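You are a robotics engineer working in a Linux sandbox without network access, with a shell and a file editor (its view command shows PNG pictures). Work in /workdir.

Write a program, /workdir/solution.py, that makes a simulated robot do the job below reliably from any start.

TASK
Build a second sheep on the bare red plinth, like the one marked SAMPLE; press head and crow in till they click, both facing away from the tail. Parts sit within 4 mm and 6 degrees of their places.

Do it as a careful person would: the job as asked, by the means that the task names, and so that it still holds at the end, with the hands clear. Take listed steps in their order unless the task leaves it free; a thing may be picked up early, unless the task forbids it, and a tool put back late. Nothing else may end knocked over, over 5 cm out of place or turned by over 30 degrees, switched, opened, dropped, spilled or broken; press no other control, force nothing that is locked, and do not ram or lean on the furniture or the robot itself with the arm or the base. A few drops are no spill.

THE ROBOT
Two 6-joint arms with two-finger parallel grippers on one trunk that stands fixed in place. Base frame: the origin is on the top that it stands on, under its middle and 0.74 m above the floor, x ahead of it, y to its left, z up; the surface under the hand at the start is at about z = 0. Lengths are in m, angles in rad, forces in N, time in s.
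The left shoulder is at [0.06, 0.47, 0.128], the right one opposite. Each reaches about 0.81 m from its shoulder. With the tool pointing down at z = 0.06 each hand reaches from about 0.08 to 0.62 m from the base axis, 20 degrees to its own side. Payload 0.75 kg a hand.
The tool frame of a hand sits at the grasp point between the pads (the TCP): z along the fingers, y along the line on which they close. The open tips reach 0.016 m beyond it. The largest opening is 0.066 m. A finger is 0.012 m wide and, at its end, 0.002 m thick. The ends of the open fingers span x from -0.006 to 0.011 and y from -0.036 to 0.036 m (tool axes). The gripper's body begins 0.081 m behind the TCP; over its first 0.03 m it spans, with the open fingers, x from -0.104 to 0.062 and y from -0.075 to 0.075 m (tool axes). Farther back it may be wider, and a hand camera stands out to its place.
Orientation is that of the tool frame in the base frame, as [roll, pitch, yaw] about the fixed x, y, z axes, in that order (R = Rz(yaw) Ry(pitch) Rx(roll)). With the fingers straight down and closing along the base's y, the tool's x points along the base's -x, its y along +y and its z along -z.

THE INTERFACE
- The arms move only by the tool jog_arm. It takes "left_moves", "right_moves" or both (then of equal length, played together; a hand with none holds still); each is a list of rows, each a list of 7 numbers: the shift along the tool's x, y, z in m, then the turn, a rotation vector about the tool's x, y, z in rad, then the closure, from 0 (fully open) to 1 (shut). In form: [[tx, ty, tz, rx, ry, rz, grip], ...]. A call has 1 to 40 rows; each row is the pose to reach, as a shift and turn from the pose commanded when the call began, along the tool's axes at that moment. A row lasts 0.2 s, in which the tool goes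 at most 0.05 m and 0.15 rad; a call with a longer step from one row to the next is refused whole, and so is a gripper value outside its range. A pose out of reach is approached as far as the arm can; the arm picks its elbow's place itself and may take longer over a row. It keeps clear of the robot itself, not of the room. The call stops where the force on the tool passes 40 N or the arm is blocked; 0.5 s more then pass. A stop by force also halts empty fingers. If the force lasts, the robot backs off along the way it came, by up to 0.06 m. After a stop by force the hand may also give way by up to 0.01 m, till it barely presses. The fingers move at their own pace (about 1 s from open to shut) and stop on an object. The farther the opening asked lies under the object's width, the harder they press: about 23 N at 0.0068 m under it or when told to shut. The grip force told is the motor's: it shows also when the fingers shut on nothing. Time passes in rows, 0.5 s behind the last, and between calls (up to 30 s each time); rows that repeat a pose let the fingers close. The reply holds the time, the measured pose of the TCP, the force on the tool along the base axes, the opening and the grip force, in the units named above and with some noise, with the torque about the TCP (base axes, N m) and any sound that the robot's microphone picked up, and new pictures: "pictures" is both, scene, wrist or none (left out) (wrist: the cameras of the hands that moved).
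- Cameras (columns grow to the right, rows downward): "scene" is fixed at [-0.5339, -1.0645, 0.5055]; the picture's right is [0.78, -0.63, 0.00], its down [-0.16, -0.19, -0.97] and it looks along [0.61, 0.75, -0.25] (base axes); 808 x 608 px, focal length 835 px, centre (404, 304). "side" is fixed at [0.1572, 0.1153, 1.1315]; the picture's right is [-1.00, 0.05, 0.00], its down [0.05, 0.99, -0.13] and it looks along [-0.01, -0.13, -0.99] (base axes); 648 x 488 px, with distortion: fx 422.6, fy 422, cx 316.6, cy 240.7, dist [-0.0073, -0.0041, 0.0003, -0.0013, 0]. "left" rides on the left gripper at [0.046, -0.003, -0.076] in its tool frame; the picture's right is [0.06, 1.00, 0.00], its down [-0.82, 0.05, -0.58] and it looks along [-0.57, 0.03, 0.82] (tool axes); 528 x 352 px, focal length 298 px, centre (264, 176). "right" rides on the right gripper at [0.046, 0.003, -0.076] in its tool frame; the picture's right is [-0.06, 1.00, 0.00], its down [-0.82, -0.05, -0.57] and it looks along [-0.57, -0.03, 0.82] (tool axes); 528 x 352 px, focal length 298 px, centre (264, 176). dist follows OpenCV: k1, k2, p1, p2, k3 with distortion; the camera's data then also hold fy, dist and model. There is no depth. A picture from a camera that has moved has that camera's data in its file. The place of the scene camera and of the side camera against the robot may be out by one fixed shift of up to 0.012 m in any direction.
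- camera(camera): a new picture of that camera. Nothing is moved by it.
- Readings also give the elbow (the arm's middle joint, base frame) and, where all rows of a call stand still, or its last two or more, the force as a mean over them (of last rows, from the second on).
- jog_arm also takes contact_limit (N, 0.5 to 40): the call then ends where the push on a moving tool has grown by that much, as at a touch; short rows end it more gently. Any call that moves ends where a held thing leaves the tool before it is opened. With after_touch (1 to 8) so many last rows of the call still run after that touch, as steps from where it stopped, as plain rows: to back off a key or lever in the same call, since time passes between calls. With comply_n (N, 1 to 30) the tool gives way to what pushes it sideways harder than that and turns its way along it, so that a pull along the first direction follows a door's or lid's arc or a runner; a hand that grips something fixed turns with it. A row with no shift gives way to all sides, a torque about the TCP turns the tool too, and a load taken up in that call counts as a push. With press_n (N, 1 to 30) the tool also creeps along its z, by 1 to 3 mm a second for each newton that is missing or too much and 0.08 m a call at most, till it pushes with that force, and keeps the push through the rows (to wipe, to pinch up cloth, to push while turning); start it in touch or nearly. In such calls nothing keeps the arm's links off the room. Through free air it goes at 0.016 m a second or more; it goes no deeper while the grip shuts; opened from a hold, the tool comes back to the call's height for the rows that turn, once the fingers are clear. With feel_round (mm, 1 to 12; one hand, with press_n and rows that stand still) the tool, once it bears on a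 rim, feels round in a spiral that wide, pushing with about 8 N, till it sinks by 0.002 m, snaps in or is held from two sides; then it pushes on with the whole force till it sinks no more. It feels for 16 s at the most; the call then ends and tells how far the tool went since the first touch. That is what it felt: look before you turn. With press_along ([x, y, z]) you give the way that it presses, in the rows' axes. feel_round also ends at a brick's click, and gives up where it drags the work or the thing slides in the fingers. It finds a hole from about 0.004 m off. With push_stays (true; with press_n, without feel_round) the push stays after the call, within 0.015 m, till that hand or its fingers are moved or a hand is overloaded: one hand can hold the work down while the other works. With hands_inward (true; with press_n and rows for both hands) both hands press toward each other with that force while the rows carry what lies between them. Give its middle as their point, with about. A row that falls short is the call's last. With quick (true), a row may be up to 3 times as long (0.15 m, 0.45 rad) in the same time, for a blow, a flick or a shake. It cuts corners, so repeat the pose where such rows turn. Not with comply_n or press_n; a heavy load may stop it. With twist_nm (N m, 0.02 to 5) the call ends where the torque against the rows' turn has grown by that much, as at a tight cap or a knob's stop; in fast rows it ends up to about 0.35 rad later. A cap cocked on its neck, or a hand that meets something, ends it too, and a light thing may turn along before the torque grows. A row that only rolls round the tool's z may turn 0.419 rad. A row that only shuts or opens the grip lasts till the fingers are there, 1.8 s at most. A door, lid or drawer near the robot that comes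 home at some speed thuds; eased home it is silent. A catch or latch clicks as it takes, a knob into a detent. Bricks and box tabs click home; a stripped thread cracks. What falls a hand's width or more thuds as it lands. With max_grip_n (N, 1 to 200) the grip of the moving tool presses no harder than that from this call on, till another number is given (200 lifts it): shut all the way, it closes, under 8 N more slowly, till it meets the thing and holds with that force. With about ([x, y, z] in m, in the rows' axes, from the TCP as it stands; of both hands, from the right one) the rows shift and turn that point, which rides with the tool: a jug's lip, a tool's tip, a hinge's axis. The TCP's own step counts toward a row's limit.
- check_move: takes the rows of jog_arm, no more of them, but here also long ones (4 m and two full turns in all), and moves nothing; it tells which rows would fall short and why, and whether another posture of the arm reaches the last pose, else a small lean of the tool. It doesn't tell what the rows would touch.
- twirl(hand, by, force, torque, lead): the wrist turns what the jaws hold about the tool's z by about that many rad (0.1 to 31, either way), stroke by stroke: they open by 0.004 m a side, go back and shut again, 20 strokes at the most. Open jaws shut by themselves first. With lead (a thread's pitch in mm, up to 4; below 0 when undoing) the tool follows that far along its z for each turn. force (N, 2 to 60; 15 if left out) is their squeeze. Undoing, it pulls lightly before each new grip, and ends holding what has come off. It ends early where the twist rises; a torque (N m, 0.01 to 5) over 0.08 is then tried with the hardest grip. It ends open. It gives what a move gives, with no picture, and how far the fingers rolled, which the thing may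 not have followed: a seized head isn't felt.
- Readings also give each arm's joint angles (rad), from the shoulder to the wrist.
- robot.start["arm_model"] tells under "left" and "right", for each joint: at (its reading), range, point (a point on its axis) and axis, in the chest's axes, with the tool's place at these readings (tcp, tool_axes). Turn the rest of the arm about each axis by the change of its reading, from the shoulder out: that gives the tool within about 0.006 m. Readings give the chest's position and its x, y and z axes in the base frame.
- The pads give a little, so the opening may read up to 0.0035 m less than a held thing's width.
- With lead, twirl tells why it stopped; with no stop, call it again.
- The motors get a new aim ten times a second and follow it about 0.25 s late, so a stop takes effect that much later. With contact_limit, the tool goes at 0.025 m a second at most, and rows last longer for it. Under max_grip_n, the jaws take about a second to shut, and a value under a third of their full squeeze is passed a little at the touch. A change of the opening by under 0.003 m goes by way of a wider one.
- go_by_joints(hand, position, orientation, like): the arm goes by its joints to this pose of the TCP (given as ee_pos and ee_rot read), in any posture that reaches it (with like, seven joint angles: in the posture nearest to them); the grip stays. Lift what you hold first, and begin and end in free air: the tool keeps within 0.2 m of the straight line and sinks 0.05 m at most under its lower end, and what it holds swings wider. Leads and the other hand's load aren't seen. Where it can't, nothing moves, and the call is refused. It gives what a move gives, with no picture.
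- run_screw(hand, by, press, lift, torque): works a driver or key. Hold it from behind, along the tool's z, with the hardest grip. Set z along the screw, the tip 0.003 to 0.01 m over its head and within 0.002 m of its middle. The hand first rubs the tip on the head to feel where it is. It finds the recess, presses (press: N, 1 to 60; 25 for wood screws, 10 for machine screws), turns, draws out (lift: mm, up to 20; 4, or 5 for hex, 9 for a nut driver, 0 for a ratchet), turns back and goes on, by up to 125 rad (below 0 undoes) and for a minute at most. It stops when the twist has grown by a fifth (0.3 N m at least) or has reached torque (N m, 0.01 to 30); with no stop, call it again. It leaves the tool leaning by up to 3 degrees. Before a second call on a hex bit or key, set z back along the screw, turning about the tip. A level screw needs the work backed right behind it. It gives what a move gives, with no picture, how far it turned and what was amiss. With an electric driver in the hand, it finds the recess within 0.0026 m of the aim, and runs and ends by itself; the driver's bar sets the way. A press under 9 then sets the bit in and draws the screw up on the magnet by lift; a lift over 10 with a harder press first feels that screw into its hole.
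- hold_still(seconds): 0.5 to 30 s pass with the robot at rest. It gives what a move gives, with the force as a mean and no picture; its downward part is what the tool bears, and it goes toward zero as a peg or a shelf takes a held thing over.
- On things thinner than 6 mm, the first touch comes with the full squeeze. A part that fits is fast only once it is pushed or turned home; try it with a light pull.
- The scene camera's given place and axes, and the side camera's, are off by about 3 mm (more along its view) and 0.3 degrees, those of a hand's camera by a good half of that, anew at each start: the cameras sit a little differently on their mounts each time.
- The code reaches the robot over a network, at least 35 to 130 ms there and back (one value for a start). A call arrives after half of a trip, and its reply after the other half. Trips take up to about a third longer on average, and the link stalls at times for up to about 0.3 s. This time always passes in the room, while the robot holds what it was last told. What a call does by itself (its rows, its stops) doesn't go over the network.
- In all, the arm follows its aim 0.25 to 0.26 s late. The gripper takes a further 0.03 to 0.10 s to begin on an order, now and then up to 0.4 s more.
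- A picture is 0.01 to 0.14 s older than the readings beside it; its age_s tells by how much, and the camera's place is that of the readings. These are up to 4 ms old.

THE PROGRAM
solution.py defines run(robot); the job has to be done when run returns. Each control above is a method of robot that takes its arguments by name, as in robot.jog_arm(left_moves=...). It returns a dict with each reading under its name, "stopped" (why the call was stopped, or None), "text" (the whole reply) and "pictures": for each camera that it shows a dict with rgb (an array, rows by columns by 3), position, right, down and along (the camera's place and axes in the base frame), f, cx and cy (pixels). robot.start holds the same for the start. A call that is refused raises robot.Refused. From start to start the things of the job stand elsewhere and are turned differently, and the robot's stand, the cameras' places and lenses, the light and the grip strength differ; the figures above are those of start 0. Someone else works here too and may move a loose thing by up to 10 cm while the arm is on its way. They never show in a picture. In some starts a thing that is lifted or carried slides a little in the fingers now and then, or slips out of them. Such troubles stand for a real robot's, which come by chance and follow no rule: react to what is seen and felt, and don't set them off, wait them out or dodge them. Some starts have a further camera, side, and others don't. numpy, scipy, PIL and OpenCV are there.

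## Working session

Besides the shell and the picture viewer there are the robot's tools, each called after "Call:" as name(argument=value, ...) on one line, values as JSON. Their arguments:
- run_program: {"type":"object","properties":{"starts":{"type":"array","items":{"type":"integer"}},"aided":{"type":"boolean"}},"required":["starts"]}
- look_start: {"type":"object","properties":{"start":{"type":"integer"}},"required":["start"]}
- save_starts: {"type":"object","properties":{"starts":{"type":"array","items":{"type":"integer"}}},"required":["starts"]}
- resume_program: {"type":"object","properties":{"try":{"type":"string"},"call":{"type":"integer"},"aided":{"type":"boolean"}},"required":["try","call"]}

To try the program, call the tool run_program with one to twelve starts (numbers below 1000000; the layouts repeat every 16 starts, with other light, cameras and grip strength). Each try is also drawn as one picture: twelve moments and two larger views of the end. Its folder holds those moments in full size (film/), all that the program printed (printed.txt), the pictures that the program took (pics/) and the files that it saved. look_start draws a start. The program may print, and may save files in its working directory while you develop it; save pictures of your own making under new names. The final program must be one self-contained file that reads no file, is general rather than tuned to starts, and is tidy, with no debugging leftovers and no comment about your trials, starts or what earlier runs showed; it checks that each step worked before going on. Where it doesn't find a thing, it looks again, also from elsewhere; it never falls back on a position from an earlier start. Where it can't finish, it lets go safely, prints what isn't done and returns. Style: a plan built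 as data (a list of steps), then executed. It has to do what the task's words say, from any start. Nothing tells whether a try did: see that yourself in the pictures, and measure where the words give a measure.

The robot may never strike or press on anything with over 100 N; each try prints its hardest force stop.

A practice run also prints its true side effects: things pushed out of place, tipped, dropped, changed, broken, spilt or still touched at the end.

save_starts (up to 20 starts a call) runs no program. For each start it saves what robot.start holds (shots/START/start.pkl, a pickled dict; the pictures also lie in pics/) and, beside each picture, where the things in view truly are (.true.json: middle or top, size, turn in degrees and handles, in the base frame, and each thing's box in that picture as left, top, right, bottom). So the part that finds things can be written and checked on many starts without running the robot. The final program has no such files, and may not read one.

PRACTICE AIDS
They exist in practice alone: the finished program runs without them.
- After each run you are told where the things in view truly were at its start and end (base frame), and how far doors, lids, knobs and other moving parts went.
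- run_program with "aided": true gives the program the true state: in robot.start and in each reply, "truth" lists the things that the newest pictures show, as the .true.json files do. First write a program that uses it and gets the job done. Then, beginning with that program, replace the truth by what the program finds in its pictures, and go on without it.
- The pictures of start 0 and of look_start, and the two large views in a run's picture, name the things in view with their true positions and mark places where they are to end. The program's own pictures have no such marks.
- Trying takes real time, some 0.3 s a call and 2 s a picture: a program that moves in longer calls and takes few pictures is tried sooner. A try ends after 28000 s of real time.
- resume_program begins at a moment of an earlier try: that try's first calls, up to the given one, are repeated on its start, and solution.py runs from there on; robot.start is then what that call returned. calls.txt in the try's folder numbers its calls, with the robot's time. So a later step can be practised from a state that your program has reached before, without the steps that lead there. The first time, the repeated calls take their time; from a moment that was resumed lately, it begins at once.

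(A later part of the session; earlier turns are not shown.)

Call:
run_program(starts=[74,75,76,77,78,79,81,82,83,84,85,86], aided=true)

```text
start 74: the program ran to its end; ended at 667 s after 460 calls; force stops 0; side effects: none; picture: runs/024_start74/film.png
truly, at the start (base frame, m): red drilled plinth middle [0.154, 0.084, 0.02], turned 0.0 degrees; black dowel leg middle [0.249, 0.316, 0.048], turned -90.0 degrees; black dowel leg middle [0.301, 0.316, 0.048], turned -90.0 degrees; black dowel leg middle [0.249, 0.264, 0.048], turned -90.0 degrees; black dowel leg middle [0.301, 0.264, 0.048], turned -90.0 degrees; woolly sheep body middle [0.442, 0.113, 0.03], turned -87.0 degrees; black sheep head middle [0.427, -0.09, 0.018], turned 96.0 degrees; wooden crow middle [0.286, 0.072, 0.009], turned 85.0 degrees; cracked chimney middle [0.315, -0.455, 0.062], turned -90.0 degrees; yellow acorn finial middle [0.274, -0.354, 0.175], turned -90.0 degrees; yellow acorn finial middle [0.367, -0.3, 0.175], turned -90.0 degrees; round lantern roof middle [0.305, -0.3, 0.189], turned -90.0 degrees; white chimney middle [0.305, -0.3, 0.086], turned -90.0 degrees; scrap tray middle [0.325, -0.59, 0.015], turned -90.0 degrees; yellow acorn finial middle [0.274, -0.246, 0.175], turned -90.0 degrees; black candle lantern middle [0.305, -0.3, 0.084], turned -90.0 degrees
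truly, at the end (base frame, m): red drilled plinth middle [0.153, 0.084, 0.02], turned 0.0 degrees; black dowel leg middle [0.184, 0.096, 0.06], turned -122.0 degrees; black dowel leg middle [0.185, 0.072, 0.06], turned 166.0 degrees; black dowel leg middle [0.122, 0.096, 0.06], turned -124.0 degrees; black dowel leg middle [0.123, 0.071, 0.06], turned -135.0 degrees; woolly sheep body middle [0.148, 0.084, 0.115], turned -180.0 degrees; black sheep head middle [0.199, 0.084, 0.162], turned -180.0 degrees; wooden crow middle [0.124, 0.084, 0.162], turned 177.0 degrees; yellow acorn finial middle [0.274, -0.354, 0.175], turned -90.0 degrees; yellow acorn finial middle [0.367, -0.3, 0.175], turned -90.0 degrees; round lantern roof middle [0.305, -0.3, 0.189], turned -90.0 degrees; cracked chimney middle [0.315, -0.455, 0.062], turned -90.0 degrees; yellow acorn finial middle [0.274, -0.246, 0.175], turned -90.0 degrees; white chimney middle [0.305, -0.3, 0.086], turned -90.0 degrees; scrap tray middle [0.325, -0.59, 0.015], turned -90.0 degrees; black candle lantern middle [0.305, -0.3, 0.084], turned -90.0 degrees
The second sheep is built.
wall 788

start 75: the program ran to its end; ended at 628 s after 481 calls; force stops 0; side effects: none; picture: runs/024_start75/film.png
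truly, at the start (base frame, m): red drilled plinth middle [0.189, 0.092, 0.02], turned 90.0 degrees; black dowel leg middle [0.249, 0.266, 0.048], turned -90.0 degrees; black dowel leg middle [0.301, 0.266, 0.048], turned -90.0 degrees; black dowel leg middle [0.249, 0.214, 0.048], turned -90.0 degrees; black dowel leg middle [0.301, 0.214, 0.048], turned -90.0 degrees; woolly sheep body middle [0.46, 0.243, 0.03], turned -169.0 degrees; black sheep head middle [0.297, 0.009, 0.012], turned 165.0 degrees; wooden crow middle [0.392, 0.127, 0.008], turned 33.0 degrees; yellow acorn finial middle [0.367, -0.35, 0.175], turned -90.0 degrees; yellow acorn finial middle [0.274, -0.404, 0.175], turned -90.0 degrees; round lantern roof middle [0.305, -0.35, 0.189], turned -90.0 degrees; cracked chimney middle [0.315, -0.505, 0.062], turned -90.0 degrees; white chimney middle [0.305, -0.35, 0.086], turned -90.0 degrees; yellow acorn finial middle [0.274, -0.296, 0.175], turned -90.0 degrees; black candle lantern middle [0.305, -0.35, 0.084], turned -90.0 degrees; leaflet middle [0.634, -0.43, 0.133], turned -90.0 degrees
truly, at the end (base frame, m): red drilled plinth middle [0.184, 0.094, 0.02], turned 87.0 degrees; black dowel leg middle [0.173, 0.125, 0.06], turned -130.0 degrees; black dowel leg middle [0.198, 0.124, 0.06], turned -81.0 degrees; black dowel leg middle [0.17, 0.063, 0.06], turned -110.0 degrees; black dowel leg middle [0.195, 0.062, 0.06], turned -107.0 degrees; woolly sheep body middle [0.185, 0.099, 0.115], turned 87.0 degrees; black sheep head middle [0.182, 0.049, 0.162], turned 86.0 degrees; wooden crow middle [0.186, 0.123, 0.162], turned 88.0 degrees; yellow acorn finial middle [0.274, -0.404, 0.175], turned -90.0 degrees; yellow acorn finial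 middle [0.367, -0.35, 0.175], turned -90.0 degrees; round lantern roof middle [0.305, -0.35, 0.189], turned -90.0 degrees; yellow acorn finial middle [0.274, -0.296, 0.175], turned -90.0 degrees; cracked chimney middle [0.315, -0.505, 0.062], turned -90.0 degrees; white chimney middle [0.305, -0.35, 0.086], turned -90.0 degrees; black candle lantern middle [0.305, -0.35, 0.084], turned -90.0 degrees; scrap tray middle [0.325, -0.64, 0.015], turned -90.0 degrees
The second sheep is built.
wall 744

start 76: the program ran to its end; ended at 518 s after 368 calls; force stops 0; side effects: none; picture: runs/024_start76/film.png
truly, at the start (base frame, m): red drilled plinth middle [0.413, 0.286, 0.02], turned 180.0 degrees; black dowel leg middle [0.249, 0.266, 0.048], turned -90.0 degrees; black dowel leg middle [0.301, 0.266, 0.048], turned -90.0 degrees; black dowel leg middle [0.249, 0.214, 0.048], turned -90.0 degrees; black dowel leg middle [0.301, 0.214, 0.048], turned -90.0 degrees; woolly sheep body middle [0.339, 0.023, 0.03], turned -71.0 degrees; black sheep head middle [0.312, -0.143, 0.041], turned -108.0 degrees; wooden crow middle [0.172, 0.134, 0.008], turned 94.0 degrees; yellow acorn finial middle [0.367, -0.35, 0.175], turned -90.0 degrees; yellow acorn finial middle [0.274, -0.404, 0.175], turned -90.0 degrees; round lantern roof middle [0.305, -0.35, 0.189], turned -90.0 degrees; cracked chimney middle [0.315, -0.505, 0.062], turned -90.0 degrees; white chimney middle [0.305, -0.35, 0.086], turned -90.0 degrees; yellow acorn finial middle [0.274, -0.296, 0.175], turned -90.0 degrees; black candle lantern middle [0.305, -0.35, 0.084], turned -90.0 degrees; leaflet middle [0.634, -0.43, 0.133], turned -90.0 degrees
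truly, at the end (base frame, m): red drilled plinth middle [0.413, 0.286, 0.02], turned 180.0 degrees; black dowel leg middle [0.382, 0.298, 0.06], turned -76.0 degrees; black dowel leg middle [0.444, 0.298, 0.06], turned -75.0 degrees; black dowel leg middle [0.382, 0.273, 0.06], turned -59.0 degrees; black dowel leg middle [0.444, 0.273, 0.06], turned -77.0 degrees; woolly sheep body middle [0.418, 0.286, 0.115], turned 0.0 degrees; black sheep head middle [0.368, 0.286, 0.162], turned -1.0 degrees; wooden crow middle [0.443, 0.286, 0.162], turned 0.0 degrees; yellow acorn finial middle [0.274, -0.404, 0.175], turned -90.0 degrees; yellow acorn finial middle [0.367, -0.35, 0.175], turned -90.0 degrees; round lantern roof middle [0.305, -0.35, 0.189], turned -90.0 degrees; yellow acorn finial middle [0.274, -0.296, 0.175], turned -90.0 degrees; cracked chimney middle [0.315, -0.505, 0.062], turned -90.0 degrees; white chimney middle [0.305, -0.35, 0.086], turned -90.0 degrees; black candle lantern middle [0.305, -0.35, 0.084], turned -90.0 degrees; scrap tray middle [0.325, -0.64, 0.015], turned -90.0 degrees
The second sheep is built.
wall 668

start 77: the program ran to its end; ended at 579 s after 443 calls; force stops 0; side effects: none; picture: runs/024_start77/film.png
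truly, at the start (base frame, m): red drilled plinth middle [0.357, 0.107, 0.02], turned -172.0 degrees; black dowel leg middle [0.249, 0.266, 0.048], turned -90.0 degrees; black dowel leg middle [0.301, 0.266, 0.048], turned -90.0 degrees; black dowel leg middle [0.249, 0.214, 0.048], turned -90.0 degrees; black dowel leg middle [0.301, 0.214, 0.048], turned -90.0 degrees; woolly sheep body middle [0.551, 0.191, 0.03], turned 148.0 degrees; black sheep head middle [0.186, -0.207, 0.012], turned -64.0 degrees; wooden crow middle [0.399, -0.141, 0.009], turned 0.0 degrees; yellow acorn finial middle [0.274, -0.296, 0.175], turned -90.0 degrees; finished sample sheep middle [0.559, 0.005, 0.097], turned -92.0 degrees; yellow acorn finial middle [0.367, -0.35, 0.175], turned -90.0 degrees; round lantern roof middle [0.305, -0.35, 0.189], turned -90.0 degrees; white chimney middle [0.305, -0.35, 0.086], turned -90.0 degrees; black candle lantern middle [0.305, -0.35, 0.084], turned -90.0 degrees; yellow acorn finial middle [0.274, -0.404, 0.175], turned -90.0 degrees
truly, at the end (base frame, m): red drilled plinth middle [0.356, 0.107, 0.02], turned -172.0 degrees; black dowel leg middle [0.324, 0.115, 0.06], turned -93.0 degrees; black dowel leg middle [0.385, 0.124, 0.06], turned -94.0 degrees; black dowel leg middle [0.328, 0.091, 0.06], turned -94.0 degrees; black dowel leg middle [0.389, 0.099, 0.06], turned -114.0 degrees; woolly sheep body middle [0.351, 0.107, 0.115], turned -172.0 degrees; black sheep head middle [0.401, 0.115, 0.162], turned -169.0 degrees; wooden crow middle [0.327, 0.103, 0.162], turned -173.0 degrees; yellow acorn finial middle [0.274, -0.404, 0.175], turned -90.0 degrees; yellow acorn finial middle [0.367, -0.35, 0.175], turned -90.0 degrees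; round lantern roof middle [0.305, -0.35, 0.189], turned -90.0 degrees; yellow acorn finial middle [0.274, -0.296, 0.175], turned -90.0 degrees; cracked chimney middle [0.315, -0.505, 0.062], turned -90.0 degrees; white chimney middle [0.305, -0.35, 0.086], turned -90.0 degrees; black candle lantern middle [0.305, -0.35, 0.084], turned -90.0 degrees; scrap tray middle [0.325, -0.64, 0.015], turned -90.0 degrees
put the body in place: the left arm was stopped: stopped in row 7 (left hand): the held thing left the tool; the commanded pose is now the measured one
The second sheep is built.
wall 741

start 78: the program ran to its end; ended at 701 s after 514 calls; force stops 0; side effects: none; picture: runs/024_start78/film.png
truly, at the start (base frame, m): red drilled plinth middle [0.133, 0.256, 0.02], turned 82.0 degrees; black dowel leg middle [0.249, 0.366, 0.048], turned -90.0 degrees; black dowel leg middle [0.301, 0.366, 0.048], turned -90.0 degrees; black dowel leg middle [0.249, 0.314, 0.048], turned -90.0 degrees; black dowel leg middle [0.301, 0.314, 0.048], turned -90.0 degrees; woolly sheep body middle [0.423, 0.208, 0.03], turned 54.0 degrees; black sheep head middle [0.186, 0.037, 0.012], turned 45.0 degrees; wooden crow middle [0.303, -0.109, 0.009], turned -18.0 degrees; cracked chimney middle [0.315, -0.405, 0.062], turned -90.0 degrees; yellow acorn finial middle [0.274, -0.304, 0.175], turned -90.0 degrees; scrap tray middle [0.325, -0.54, 0.015], turned -90.0 degrees; yellow acorn finial middle [0.367, -0.25, 0.175], turned -90.0 degrees; round lantern roof middle [0.305, -0.25, 0.189], turned -90.0 degrees; white chimney middle [0.305, -0.25, 0.086], turned -90.0 degrees; leaflet middle [0.634, -0.33, 0.133], turned -90.0 degrees; black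 candle lantern middle [0.305, -0.25, 0.084], turned -90.0 degrees
truly, at the end (base frame, m): red drilled plinth middle [0.133, 0.256, 0.02], turned 82.0 degrees; black dowel leg middle [0.116, 0.227, 0.06], turned -143.0 degrees; black dowel leg middle [0.124, 0.288, 0.06], turned -150.0 degrees; black dowel leg middle [0.141, 0.224, 0.06], turned -128.0 degrees; black dowel leg middle [0.149, 0.285, 0.06], turned -85.0 degrees; woolly sheep body middle [0.134, 0.261, 0.115], turned 83.0 degrees; black sheep head middle [0.127, 0.211, 0.163], turned 84.0 degrees; wooden crow middle [0.137, 0.286, 0.162], turned 82.0 degrees; yellow acorn finial middle [0.274, -0.304, 0.175], turned -90.0 degrees; cracked chimney middle [0.315, -0.405, 0.062], turned -90.0 degrees; yellow acorn finial middle [0.367, -0.25, 0.175], turned -90.0 degrees; round lantern roof middle [0.305, -0.25, 0.189], turned -90.0 degrees; yellow acorn finial middle [0.274, -0.196, 0.175], turned -90.0 degrees; scrap tray middle [0.325, -0.54, 0.015], turned -90.0 degrees; white chimney middle [0.305, -0.25, 0.086], turned -90.0 degrees; black candle lantern middle [0.305, -0.25, 0.084], turned -90.0 degrees
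The second sheep is built.
wall 859

start 79: the program ran to its end; ended at 590 s after 406 calls; force stops 0; side effects: none; picture: runs/024_start79/film.png
truly, at the start (base frame, m): red drilled plinth middle [0.375, 0.105, 0.02], turned 25.0 degrees; black dowel leg middle [0.249, 0.266, 0.048], turned -90.0 degrees; black dowel leg middle [0.301, 0.266, 0.048], turned -90.0 degrees; black dowel leg middle [0.249, 0.214, 0.048], turned -90.0 degrees; black dowel leg middle [0.301, 0.214, 0.048], turned -90.0 degrees; woolly sheep body middle [0.467, 0.279, 0.03], turned -173.0 degrees; black sheep head middle [0.155, 0.189, 0.012], turned -167.0 degrees; wooden crow middle [0.187, -0.166, 0.009], turned 70.0 degrees; yellow acorn finial middle [0.367, -0.35, 0.175], turned -90.0 degrees; yellow acorn finial middle [0.274, -0.404, 0.175], turned -90.0 degrees; round lantern roof middle [0.305, -0.35, 0.189], turned -90.0 degrees; cracked chimney middle [0.315, -0.505, 0.062], turned -90.0 degrees; white chimney middle [0.305, -0.35, 0.086], turned -90.0 degrees; yellow acorn finial middle [0.274, -0.296, 0.175], turned -90.0 degrees; black candle lantern middle [0.305, -0.35, 0.084], turned -90.0 degrees; leaflet middle [0.634, -0.43, 0.133], turned -90.0 degrees
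truly, at the end (base frame, m): red drilled plinth middle [0.375, 0.105, 0.02], turned 25.0 degrees; black dowel leg middle [0.341, 0.103, 0.06], turned -96.0 degrees; black dowel leg middle [0.397, 0.129, 0.06], turned -79.0 degrees; black dowel leg middle [0.352, 0.081, 0.06], turned -99.0 degrees; black dowel leg middle [0.408, 0.107, 0.06], turned -98.0 degrees; woolly sheep body middle [0.37, 0.103, 0.115], turned -154.0 degrees; black sheep head middle [0.415, 0.125, 0.162], turned -155.0 degrees; wooden crow middle [0.174, -0.009, 0.008], turned -24.0 degrees; yellow acorn finial middle [0.274, -0.404, 0.175], turned -90.0 degrees; yellow acorn finial middle [0.367, -0.35, 0.175], turned -90.0 degrees; round lantern roof middle [0.305, -0.35, 0.189], turned -90.0 degrees; yellow acorn finial middle [0.274, -0.296, 0.175], turned -90.0 degrees; cracked chimney middle [0.315, -0.505, 0.062], turned -90.0 degrees; white chimney middle [0.305, -0.35, 0.086], turned -90.0 degrees; black candle lantern middle [0.305, -0.35, 0.084], turned -90.0 degrees; scrap tray middle [0.325, -0.64, 0.015], turned -90.0 degrees
put the crow in place: the plinth is not where it was
put the crow in place: the plinth is not where it was
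put the crow in place: the plinth is not where it was
put the crow in place: the plinth is not where it was
put the crow in place: the plinth is not where it was
put the crow in place: the plinth is not where it was
put the crow in place: the plinth is not where it was
put the crow in place: the plinth is not where it was
put the crow in place: the plinth is not where it was
put the crow in place: the plinth is not where it was
Not done: put the crow in place; turn the crow away from the tail; press the crow home
wall 743

start 81: the program ran to its end; ended at 775 s after 500 calls; force stops 0; side effects: none; picture: runs/024_start81/film.png
truly, at the start (base frame, m): red drilled plinth middle [0.181, 0.054, 0.02], turned 76.0 degrees; black dowel leg middle [0.199, 0.266, 0.048], turned -90.0 degrees; black dowel leg middle [0.251, 0.266, 0.048], turned -90.0 degrees; black dowel leg middle [0.199, 0.214, 0.048], turned -90.0 degrees; black dowel leg middle [0.251, 0.214, 0.048], turned -90.0 degrees; woolly sheep body middle [0.258, 0.397, 0.03], turned 32.0 degrees; black sheep head middle [0.244, -0.068, 0.021], turned 135.0 degrees; wooden crow middle [0.307, -0.193, 0.008], turned -57.0 degrees; leaflet middle [0.584, -0.43, 0.133], turned -90.0 degrees; yellow acorn finial middle [0.317, -0.35, 0.175], turned -90.0 degrees; cracked chimney middle [0.265, -0.505, 0.062], turned -89.0 degrees; round lantern roof middle [0.255, -0.35, 0.189], turned -90.0 degrees; yellow acorn finial middle [0.224, -0.404, 0.175], turned -90.0 degrees; white chimney middle [0.255, -0.35, 0.086], turned -90.0 degrees; black candle lantern middle [0.255, -0.35, 0.084], turned -90.0 degrees; yellow acorn finial middle [0.224, -0.296, 0.175], turned -90.0 degrees
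truly, at the end (base frame, m): red drilled plinth middle [0.181, 0.054, 0.02], turned 76.0 degrees; black dowel leg middle [0.176, 0.087, 0.06], turned -137.0 degrees; black dowel leg middle [0.2, 0.081, 0.06], turned -116.0 degrees; black dowel leg middle [0.161, 0.027, 0.06], turned -71.0 degrees; black dowel leg middle [0.185, 0.021, 0.06], turned -99.0 degrees; woolly sheep body middle [0.179, 0.049, 0.115], turned -104.0 degrees; black sheep head middle [0.192, 0.098, 0.162], turned -104.0 degrees; wooden crow middle [0.173, 0.025, 0.162], turned -103.0 degrees; yellow acorn finial middle [0.317, -0.35, 0.175], turned -90.0 degrees; yellow acorn finial middle [0.224, -0.404, 0.175], turned -90.0 degrees; round lantern roof middle [0.255, -0.35, 0.189], turned -90.0 degrees; yellow acorn finial middle [0.224, -0.296, 0.175], turned -90.0 degrees; cracked chimney middle [0.265, -0.505, 0.062], turned -89.0 degrees; white chimney middle [0.255, -0.35, 0.086], turned -90.0 degrees; black candle lantern middle [0.255, -0.35, 0.084], turned -90.0 degrees; leaflet middle [0.584, -0.43, 0.133], turned -90.0 degrees
lay the head ready: the head can't be found
put the body in place: the body can't be made out in the fingers
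The second sheep is built.
wall 963

start 82: the program ran to its end; ended at 557 s after 414 calls; force stops 0; side effects: none; picture: runs/024_start82/film.png
truly, at the start (base frame, m): red drilled plinth middle [0.37, 0.083, 0.02], turned -177.0 degrees; black dowel leg middle [0.249, 0.266, 0.048], turned -90.0 degrees; black dowel leg middle [0.301, 0.266, 0.048], turned -90.0 degrees; black dowel leg middle [0.249, 0.214, 0.048], turned -90.0 degrees; black dowel leg middle [0.301, 0.214, 0.048], turned -90.0 degrees; woolly sheep body middle [0.502, 0.234, 0.03], turned -42.0 degrees; black sheep head middle [0.21, 0.058, 0.012], turned -26.0 degrees; wooden crow middle [0.449, -0.064, 0.009], turned -97.0 degrees; yellow acorn finial middle [0.367, -0.35, 0.175], turned -90.0 degrees; yellow acorn finial middle [0.274, -0.404, 0.175], turned -90.0 degrees; round lantern roof middle [0.305, -0.35, 0.189], turned -90.0 degrees; cracked chimney middle [0.315, -0.505, 0.062], turned -90.0 degrees; white chimney middle [0.305, -0.35, 0.086], turned -90.0 degrees; yellow acorn finial middle [0.274, -0.296, 0.175], turned -90.0 degrees; black candle lantern middle [0.305, -0.35, 0.084], turned -90.0 degrees; leaflet middle [0.634, -0.43, 0.133], turned -90.0 degrees
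truly, at the end (base frame, m): red drilled plinth middle [0.37, 0.083, 0.02], turned -177.0 degrees; black dowel leg middle [0.34, 0.069, 0.06], turned -99.0 degrees; black dowel leg middle [0.339, 0.094, 0.06], turned -98.0 degrees; black dowel leg middle [0.402, 0.072, 0.06], turned -122.0 degrees; black dowel leg middle [0.401, 0.097, 0.06], turned -77.0 degrees; woolly sheep body middle [0.375, 0.083, 0.115], turned 3.0 degrees; black sheep head middle [0.325, 0.081, 0.162], turned 1.0 degrees; wooden crow middle [0.4, 0.084, 0.162], turned 3.0 degrees; yellow acorn finial middle [0.274, -0.404, 0.175], turned -90.0 degrees; yellow acorn finial middle [0.367, -0.35, 0.175], turned -90.0 degrees; round lantern roof middle [0.305, -0.35, 0.189], turned -90.0 degrees; yellow acorn finial middle [0.274, -0.296, 0.175], turned -90.0 degrees; cracked chimney middle [0.315, -0.505, 0.062], turned -90.0 degrees; black candle lantern middle [0.305, -0.35, 0.084], turned -90.0 degrees; scrap tray middle [0.325, -0.64, 0.015], turned -90.0 degrees; leaflet middle [0.634, -0.43, 0.133], turned -90.0 degrees
The second sheep is built.
wall 674

start 83: the program ran to its end; ended at 577 s after 399 calls; force stops 0; side effects: none; picture: runs/024_start83/film.png
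truly, at the start (base frame, m): red drilled plinth middle [0.398, 0.064, 0.02], turned -44.0 degrees; black dowel leg middle [0.249, 0.266, 0.048], turned -90.0 degrees; black dowel leg middle [0.301, 0.266, 0.048], turned -90.0 degrees; black dowel leg middle [0.249, 0.214, 0.048], turned -90.0 degrees; black dowel leg middle [0.301, 0.214, 0.048], turned -90.0 degrees; woolly sheep body middle [0.398, 0.27, 0.03], turned 107.0 degrees; black sheep head middle [0.21, 0.097, 0.012], turned 33.0 degrees; wooden crow middle [0.412, -0.205, 0.009], turned 135.0 degrees; yellow acorn finial middle [0.274, -0.296, 0.175], turned -90.0 degrees; round lantern roof middle [0.305, -0.35, 0.189], turned -90.0 degrees; yellow acorn finial middle [0.367, -0.35, 0.175], turned -90.0 degrees; finished sample sheep middle [0.597, 0.087, 0.097], turned -101.0 degrees; white chimney middle [0.305, -0.35, 0.086], turned -90.0 degrees; black candle lantern middle [0.305, -0.35, 0.084], turned -90.0 degrees; yellow acorn finial middle [0.274, -0.404, 0.175], turned -90.0 degrees
truly, at the end (base frame, m): red drilled plinth middle [0.398, 0.064, 0.02], turned -44.0 degrees; black dowel leg middle [0.412, 0.034, 0.06], turned -145.0 degrees; black dowel leg middle [0.367, 0.076, 0.06], turned -101.0 degrees; black dowel leg middle [0.43, 0.052, 0.06], turned -100.0 degrees; black dowel leg middle [0.384, 0.095, 0.06], turned -44.0 degrees; woolly sheep body middle [0.402, 0.06, 0.115], turned -43.0 degrees; black sheep head middle [0.365, 0.095, 0.162], turned -42.0 degrees; wooden crow middle [0.42, 0.043, 0.162], turned -44.0 degrees; yellow acorn finial middle [0.274, -0.404, 0.175], turned -90.0 degrees; yellow acorn finial middle [0.367, -0.35, 0.175], turned -90.0 degrees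; round lantern roof middle [0.305, -0.35, 0.189], turned -90.0 degrees; yellow acorn finial middle [0.274, -0.296, 0.175], turned -90.0 degrees; cracked chimney middle [0.315, -0.505, 0.062], turned -90.0 degrees; white chimney middle [0.305, -0.35, 0.086], turned -90.0 degrees; black candle lantern middle [0.305, -0.35, 0.084], turned -90.0 degrees; scrap tray middle [0.325, -0.64, 0.015], turned -90.0 degrees
The second sheep is built.
wall 693

start 84: the program ran to its end; ended at 669 s after 458 calls; force stops 0; side effects: none; picture: runs/024_start84/film.png
truly, at the start (base frame, m): red drilled plinth middle [0.281, 0.072, 0.02], turned -79.0 degrees; black dowel leg middle [0.249, 0.266, 0.048], turned -90.0 degrees; black dowel leg middle [0.301, 0.266, 0.048], turned -90.0 degrees; black dowel leg middle [0.249, 0.214, 0.048], turned -90.0 degrees; black dowel leg middle [0.301, 0.214, 0.048], turned -90.0 degrees; woolly sheep body middle [0.42, 0.217, 0.03], turned -105.0 degrees; black sheep head middle [0.378, 0.032, 0.012], turned -115.0 degrees; wooden crow middle [0.381, -0.259, 0.008], turned 38.0 degrees; yellow acorn finial middle [0.274, -0.296, 0.175], turned -90.0 degrees; round lantern roof middle [0.305, -0.35, 0.189], turned -90.0 degrees; yellow acorn finial middle [0.367, -0.35, 0.175], turned -90.0 degrees; finished sample sheep middle [0.578, 0.086, 0.097], turned -116.0 degrees; white chimney middle [0.305, -0.35, 0.086], turned -90.0 degrees; black candle lantern middle [0.305, -0.35, 0.084], turned -90.0 degrees; yellow acorn finial middle [0.274, -0.404, 0.175], turned -90.0 degrees
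truly, at the end (base frame, m): red drilled plinth middle [0.281, 0.072, 0.02], turned -79.0 degrees; black dowel leg middle [0.287, 0.104, 0.06], turned -90.0 degrees; black dowel leg middle [0.299, 0.043, 0.06], turned -112.0 degrees; black dowel leg middle [0.263, 0.1, 0.06], turned -90.0 degrees; black dowel leg middle [0.274, 0.039, 0.06], turned -67.0 degrees; woolly sheep body middle [0.28, 0.077, 0.115], turned 100.0 degrees; black sheep head middle [0.289, 0.027, 0.162], turned 99.0 degrees; wooden crow middle [0.275, 0.101, 0.162], turned 101.0 degrees; yellow acorn finial middle [0.274, -0.404, 0.175], turned -90.0 degrees; yellow acorn finial middle [0.367, -0.35, 0.175], turned -90.0 degrees; round lantern roof middle [0.305, -0.35, 0.189], turned -90.0 degrees; yellow acorn finial middle [0.274, -0.296, 0.175], turned -90.0 degrees; cracked chimney middle [0.315, -0.505, 0.062], turned -90.0 degrees; white chimney middle [0.305, -0.35, 0.086], turned -90.0 degrees; black candle lantern middle [0.305, -0.35, 0.084], turned -90.0 degrees; scrap tray middle [0.325, -0.64, 0.015], turned -90.0 degrees
The second sheep is built.
wall 828

start 85: the program ran to its end; ended at 515 s after 344 calls; force stops 0; side effects: none; picture: runs/024_start85/film.png
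truly, at the start (base frame, m): red drilled plinth middle [0.278, 0.092, 0.02], turned -3.0 degrees; black dowel leg middle [0.249, 0.266, 0.048], turned -90.0 degrees; black dowel leg middle [0.301, 0.266, 0.048], turned -90.0 degrees; black dowel leg middle [0.249, 0.214, 0.048], turned -90.0 degrees; black dowel leg middle [0.301, 0.214, 0.048], turned -90.0 degrees; woolly sheep body middle [0.491, 0.296, 0.03], turned -79.0 degrees; black sheep head middle [0.17, -0.159, 0.012], turned 1.0 degrees; wooden crow middle [0.162, 0.019, 0.009], turned -14.0 degrees; yellow acorn finial middle [0.274, -0.296, 0.175], turned -90.0 degrees; finished sample sheep middle [0.529, 0.025, 0.097], turned -73.0 degrees; round lantern roof middle [0.305, -0.35, 0.189], turned -90.0 degrees; yellow acorn finial middle [0.367, -0.35, 0.175], turned -90.0 degrees; white chimney middle [0.305, -0.35, 0.086], turned -90.0 degrees; black candle lantern middle [0.305, -0.35, 0.084], turned -90.0 degrees; yellow acorn finial middle [0.274, -0.404, 0.175], turned -90.0 degrees
truly, at the end (base frame, m): red drilled plinth middle [0.278, 0.092, 0.02], turned -3.0 degrees; black dowel leg middle [0.247, 0.106, 0.06], turned -106.0 degrees; black dowel leg middle [0.309, 0.103, 0.06], turned -107.0 degrees; black dowel leg middle [0.246, 0.081, 0.06], turned -107.0 degrees; black dowel leg middle [0.308, 0.078, 0.06], turned -124.0 degrees; woolly sheep body middle [0.272, 0.093, 0.115], turned 178.0 degrees; black sheep head middle [0.322, 0.09, 0.162], turned 176.0 degrees; wooden crow middle [0.248, 0.093, 0.162], turned 178.0 degrees; yellow acorn finial middle [0.274, -0.404, 0.175], turned -90.0 degrees; yellow acorn finial middle [0.367, -0.35, 0.175], turned -90.0 degrees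; round lantern roof middle [0.305, -0.35, 0.189], turned -90.0 degrees; yellow acorn finial middle [0.274, -0.296, 0.175], turned -90.0 degrees; cracked chimney middle [0.315, -0.505, 0.062], turned -90.0 degrees; white chimney middle [0.305, -0.35, 0.086], turned -90.0 degrees; black candle lantern middle [0.305, -0.35, 0.084], turned -90.0 degrees; scrap tray middle [0.325, -0.64, 0.015], turned -90.0 degrees
The second sheep is built.
wall 590

start 86: the program ran to its end; ended at 547 s after 394 calls; force stops 0; side effects: none; picture: runs/024_start86/film.png
truly, at the start (base frame, m): red drilled plinth middle [0.403, 0.052, 0.02], turned 53.0 degrees; black dowel leg middle [0.249, 0.266, 0.048], turned -90.0 degrees; black dowel leg middle [0.301, 0.266, 0.048], turned -90.0 degrees; black dowel leg middle [0.249, 0.214, 0.048], turned -90.0 degrees; black dowel leg middle [0.301, 0.214, 0.048], turned -90.0 degrees; woolly sheep body middle [0.312, 0.334, 0.03], turned -163.0 degrees; black sheep head middle [0.167, -0.036, 0.012], turned -3.0 degrees; wooden crow middle [0.422, -0.152, 0.009], turned -3.0 degrees; yellow acorn finial middle [0.367, -0.35, 0.175], turned -90.0 degrees; yellow acorn finial middle [0.274, -0.404, 0.175], turned -90.0 degrees; round lantern roof middle [0.305, -0.35, 0.189], turned -90.0 degrees; cracked chimney middle [0.315, -0.505, 0.062], turned -90.0 degrees; white chimney middle [0.305, -0.35, 0.086], turned -90.0 degrees; yellow acorn finial middle [0.274, -0.296, 0.175], turned -90.0 degrees; black candle lantern middle [0.305, -0.35, 0.084], turned -90.0 degrees; leaflet middle [0.634, -0.43, 0.133], turned -90.0 degrees
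truly, at the end (base frame, m): red drilled plinth middle [0.403, 0.052, 0.02], turned 53.0 degrees; black dowel leg middle [0.374, 0.035, 0.06], turned -93.0 degrees; black dowel leg middle [0.411, 0.084, 0.06], turned -94.0 degrees; black dowel leg middle [0.394, 0.02, 0.06], turned 49.0 degrees; black dowel leg middle [0.431, 0.069, 0.06], turned 109.0 degrees; woolly sheep body middle [0.399, 0.048, 0.115], turned -127.0 degrees; black sheep head middle [0.43, 0.088, 0.162], turned -128.0 degrees; wooden crow middle [0.385, 0.028, 0.162], turned -127.0 degrees; yellow acorn finial middle [0.274, -0.404, 0.175], turned -90.0 degrees; yellow acorn finial middle [0.367, -0.35, 0.175], turned -90.0 degrees; round lantern roof middle [0.305, -0.35, 0.189], turned -90.0 degrees; yellow acorn finial middle [0.274, -0.296, 0.175], turned -90.0 degrees; cracked chimney middle [0.315, -0.505, 0.062], turned -90.0 degrees; white chimney middle [0.305, -0.35, 0.086], turned -90.0 degrees; black candle lantern middle [0.305, -0.35, 0.084], turned -90.0 degrees; scrap tray middle [0.325, -0.64, 0.015], turned -90.0 degrees
put the body in place: the left arm was stopped: stopped in row 1 (left hand): the held thing left the tool; the commanded pose is now the measured one
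The second sheep is built.
wall 662
```

```bash
cd /workdir; ls; ls runs | tail -30
```

```text
build.py
ex
mk.sh
pics
runs
shots
solution.py
src
src_v1
src_v2
src_v3
src_v5
src_v6
src_v7
start0
t1.py
t2.py
v
021_start67
021_start68
021_start69
021_start70
021_start71
021_start72
021_start73
022_start0
022_start14
022_start2
022_start3
022_start7
022_start9
023_start12
023_start2
023_start3
023_start7
023_start9
024_start74
024_start75
024_start76
024_start77
024_start78
024_start79
024_start81
024_start82
024_start83
024_start84
024_start85
024_start86
```

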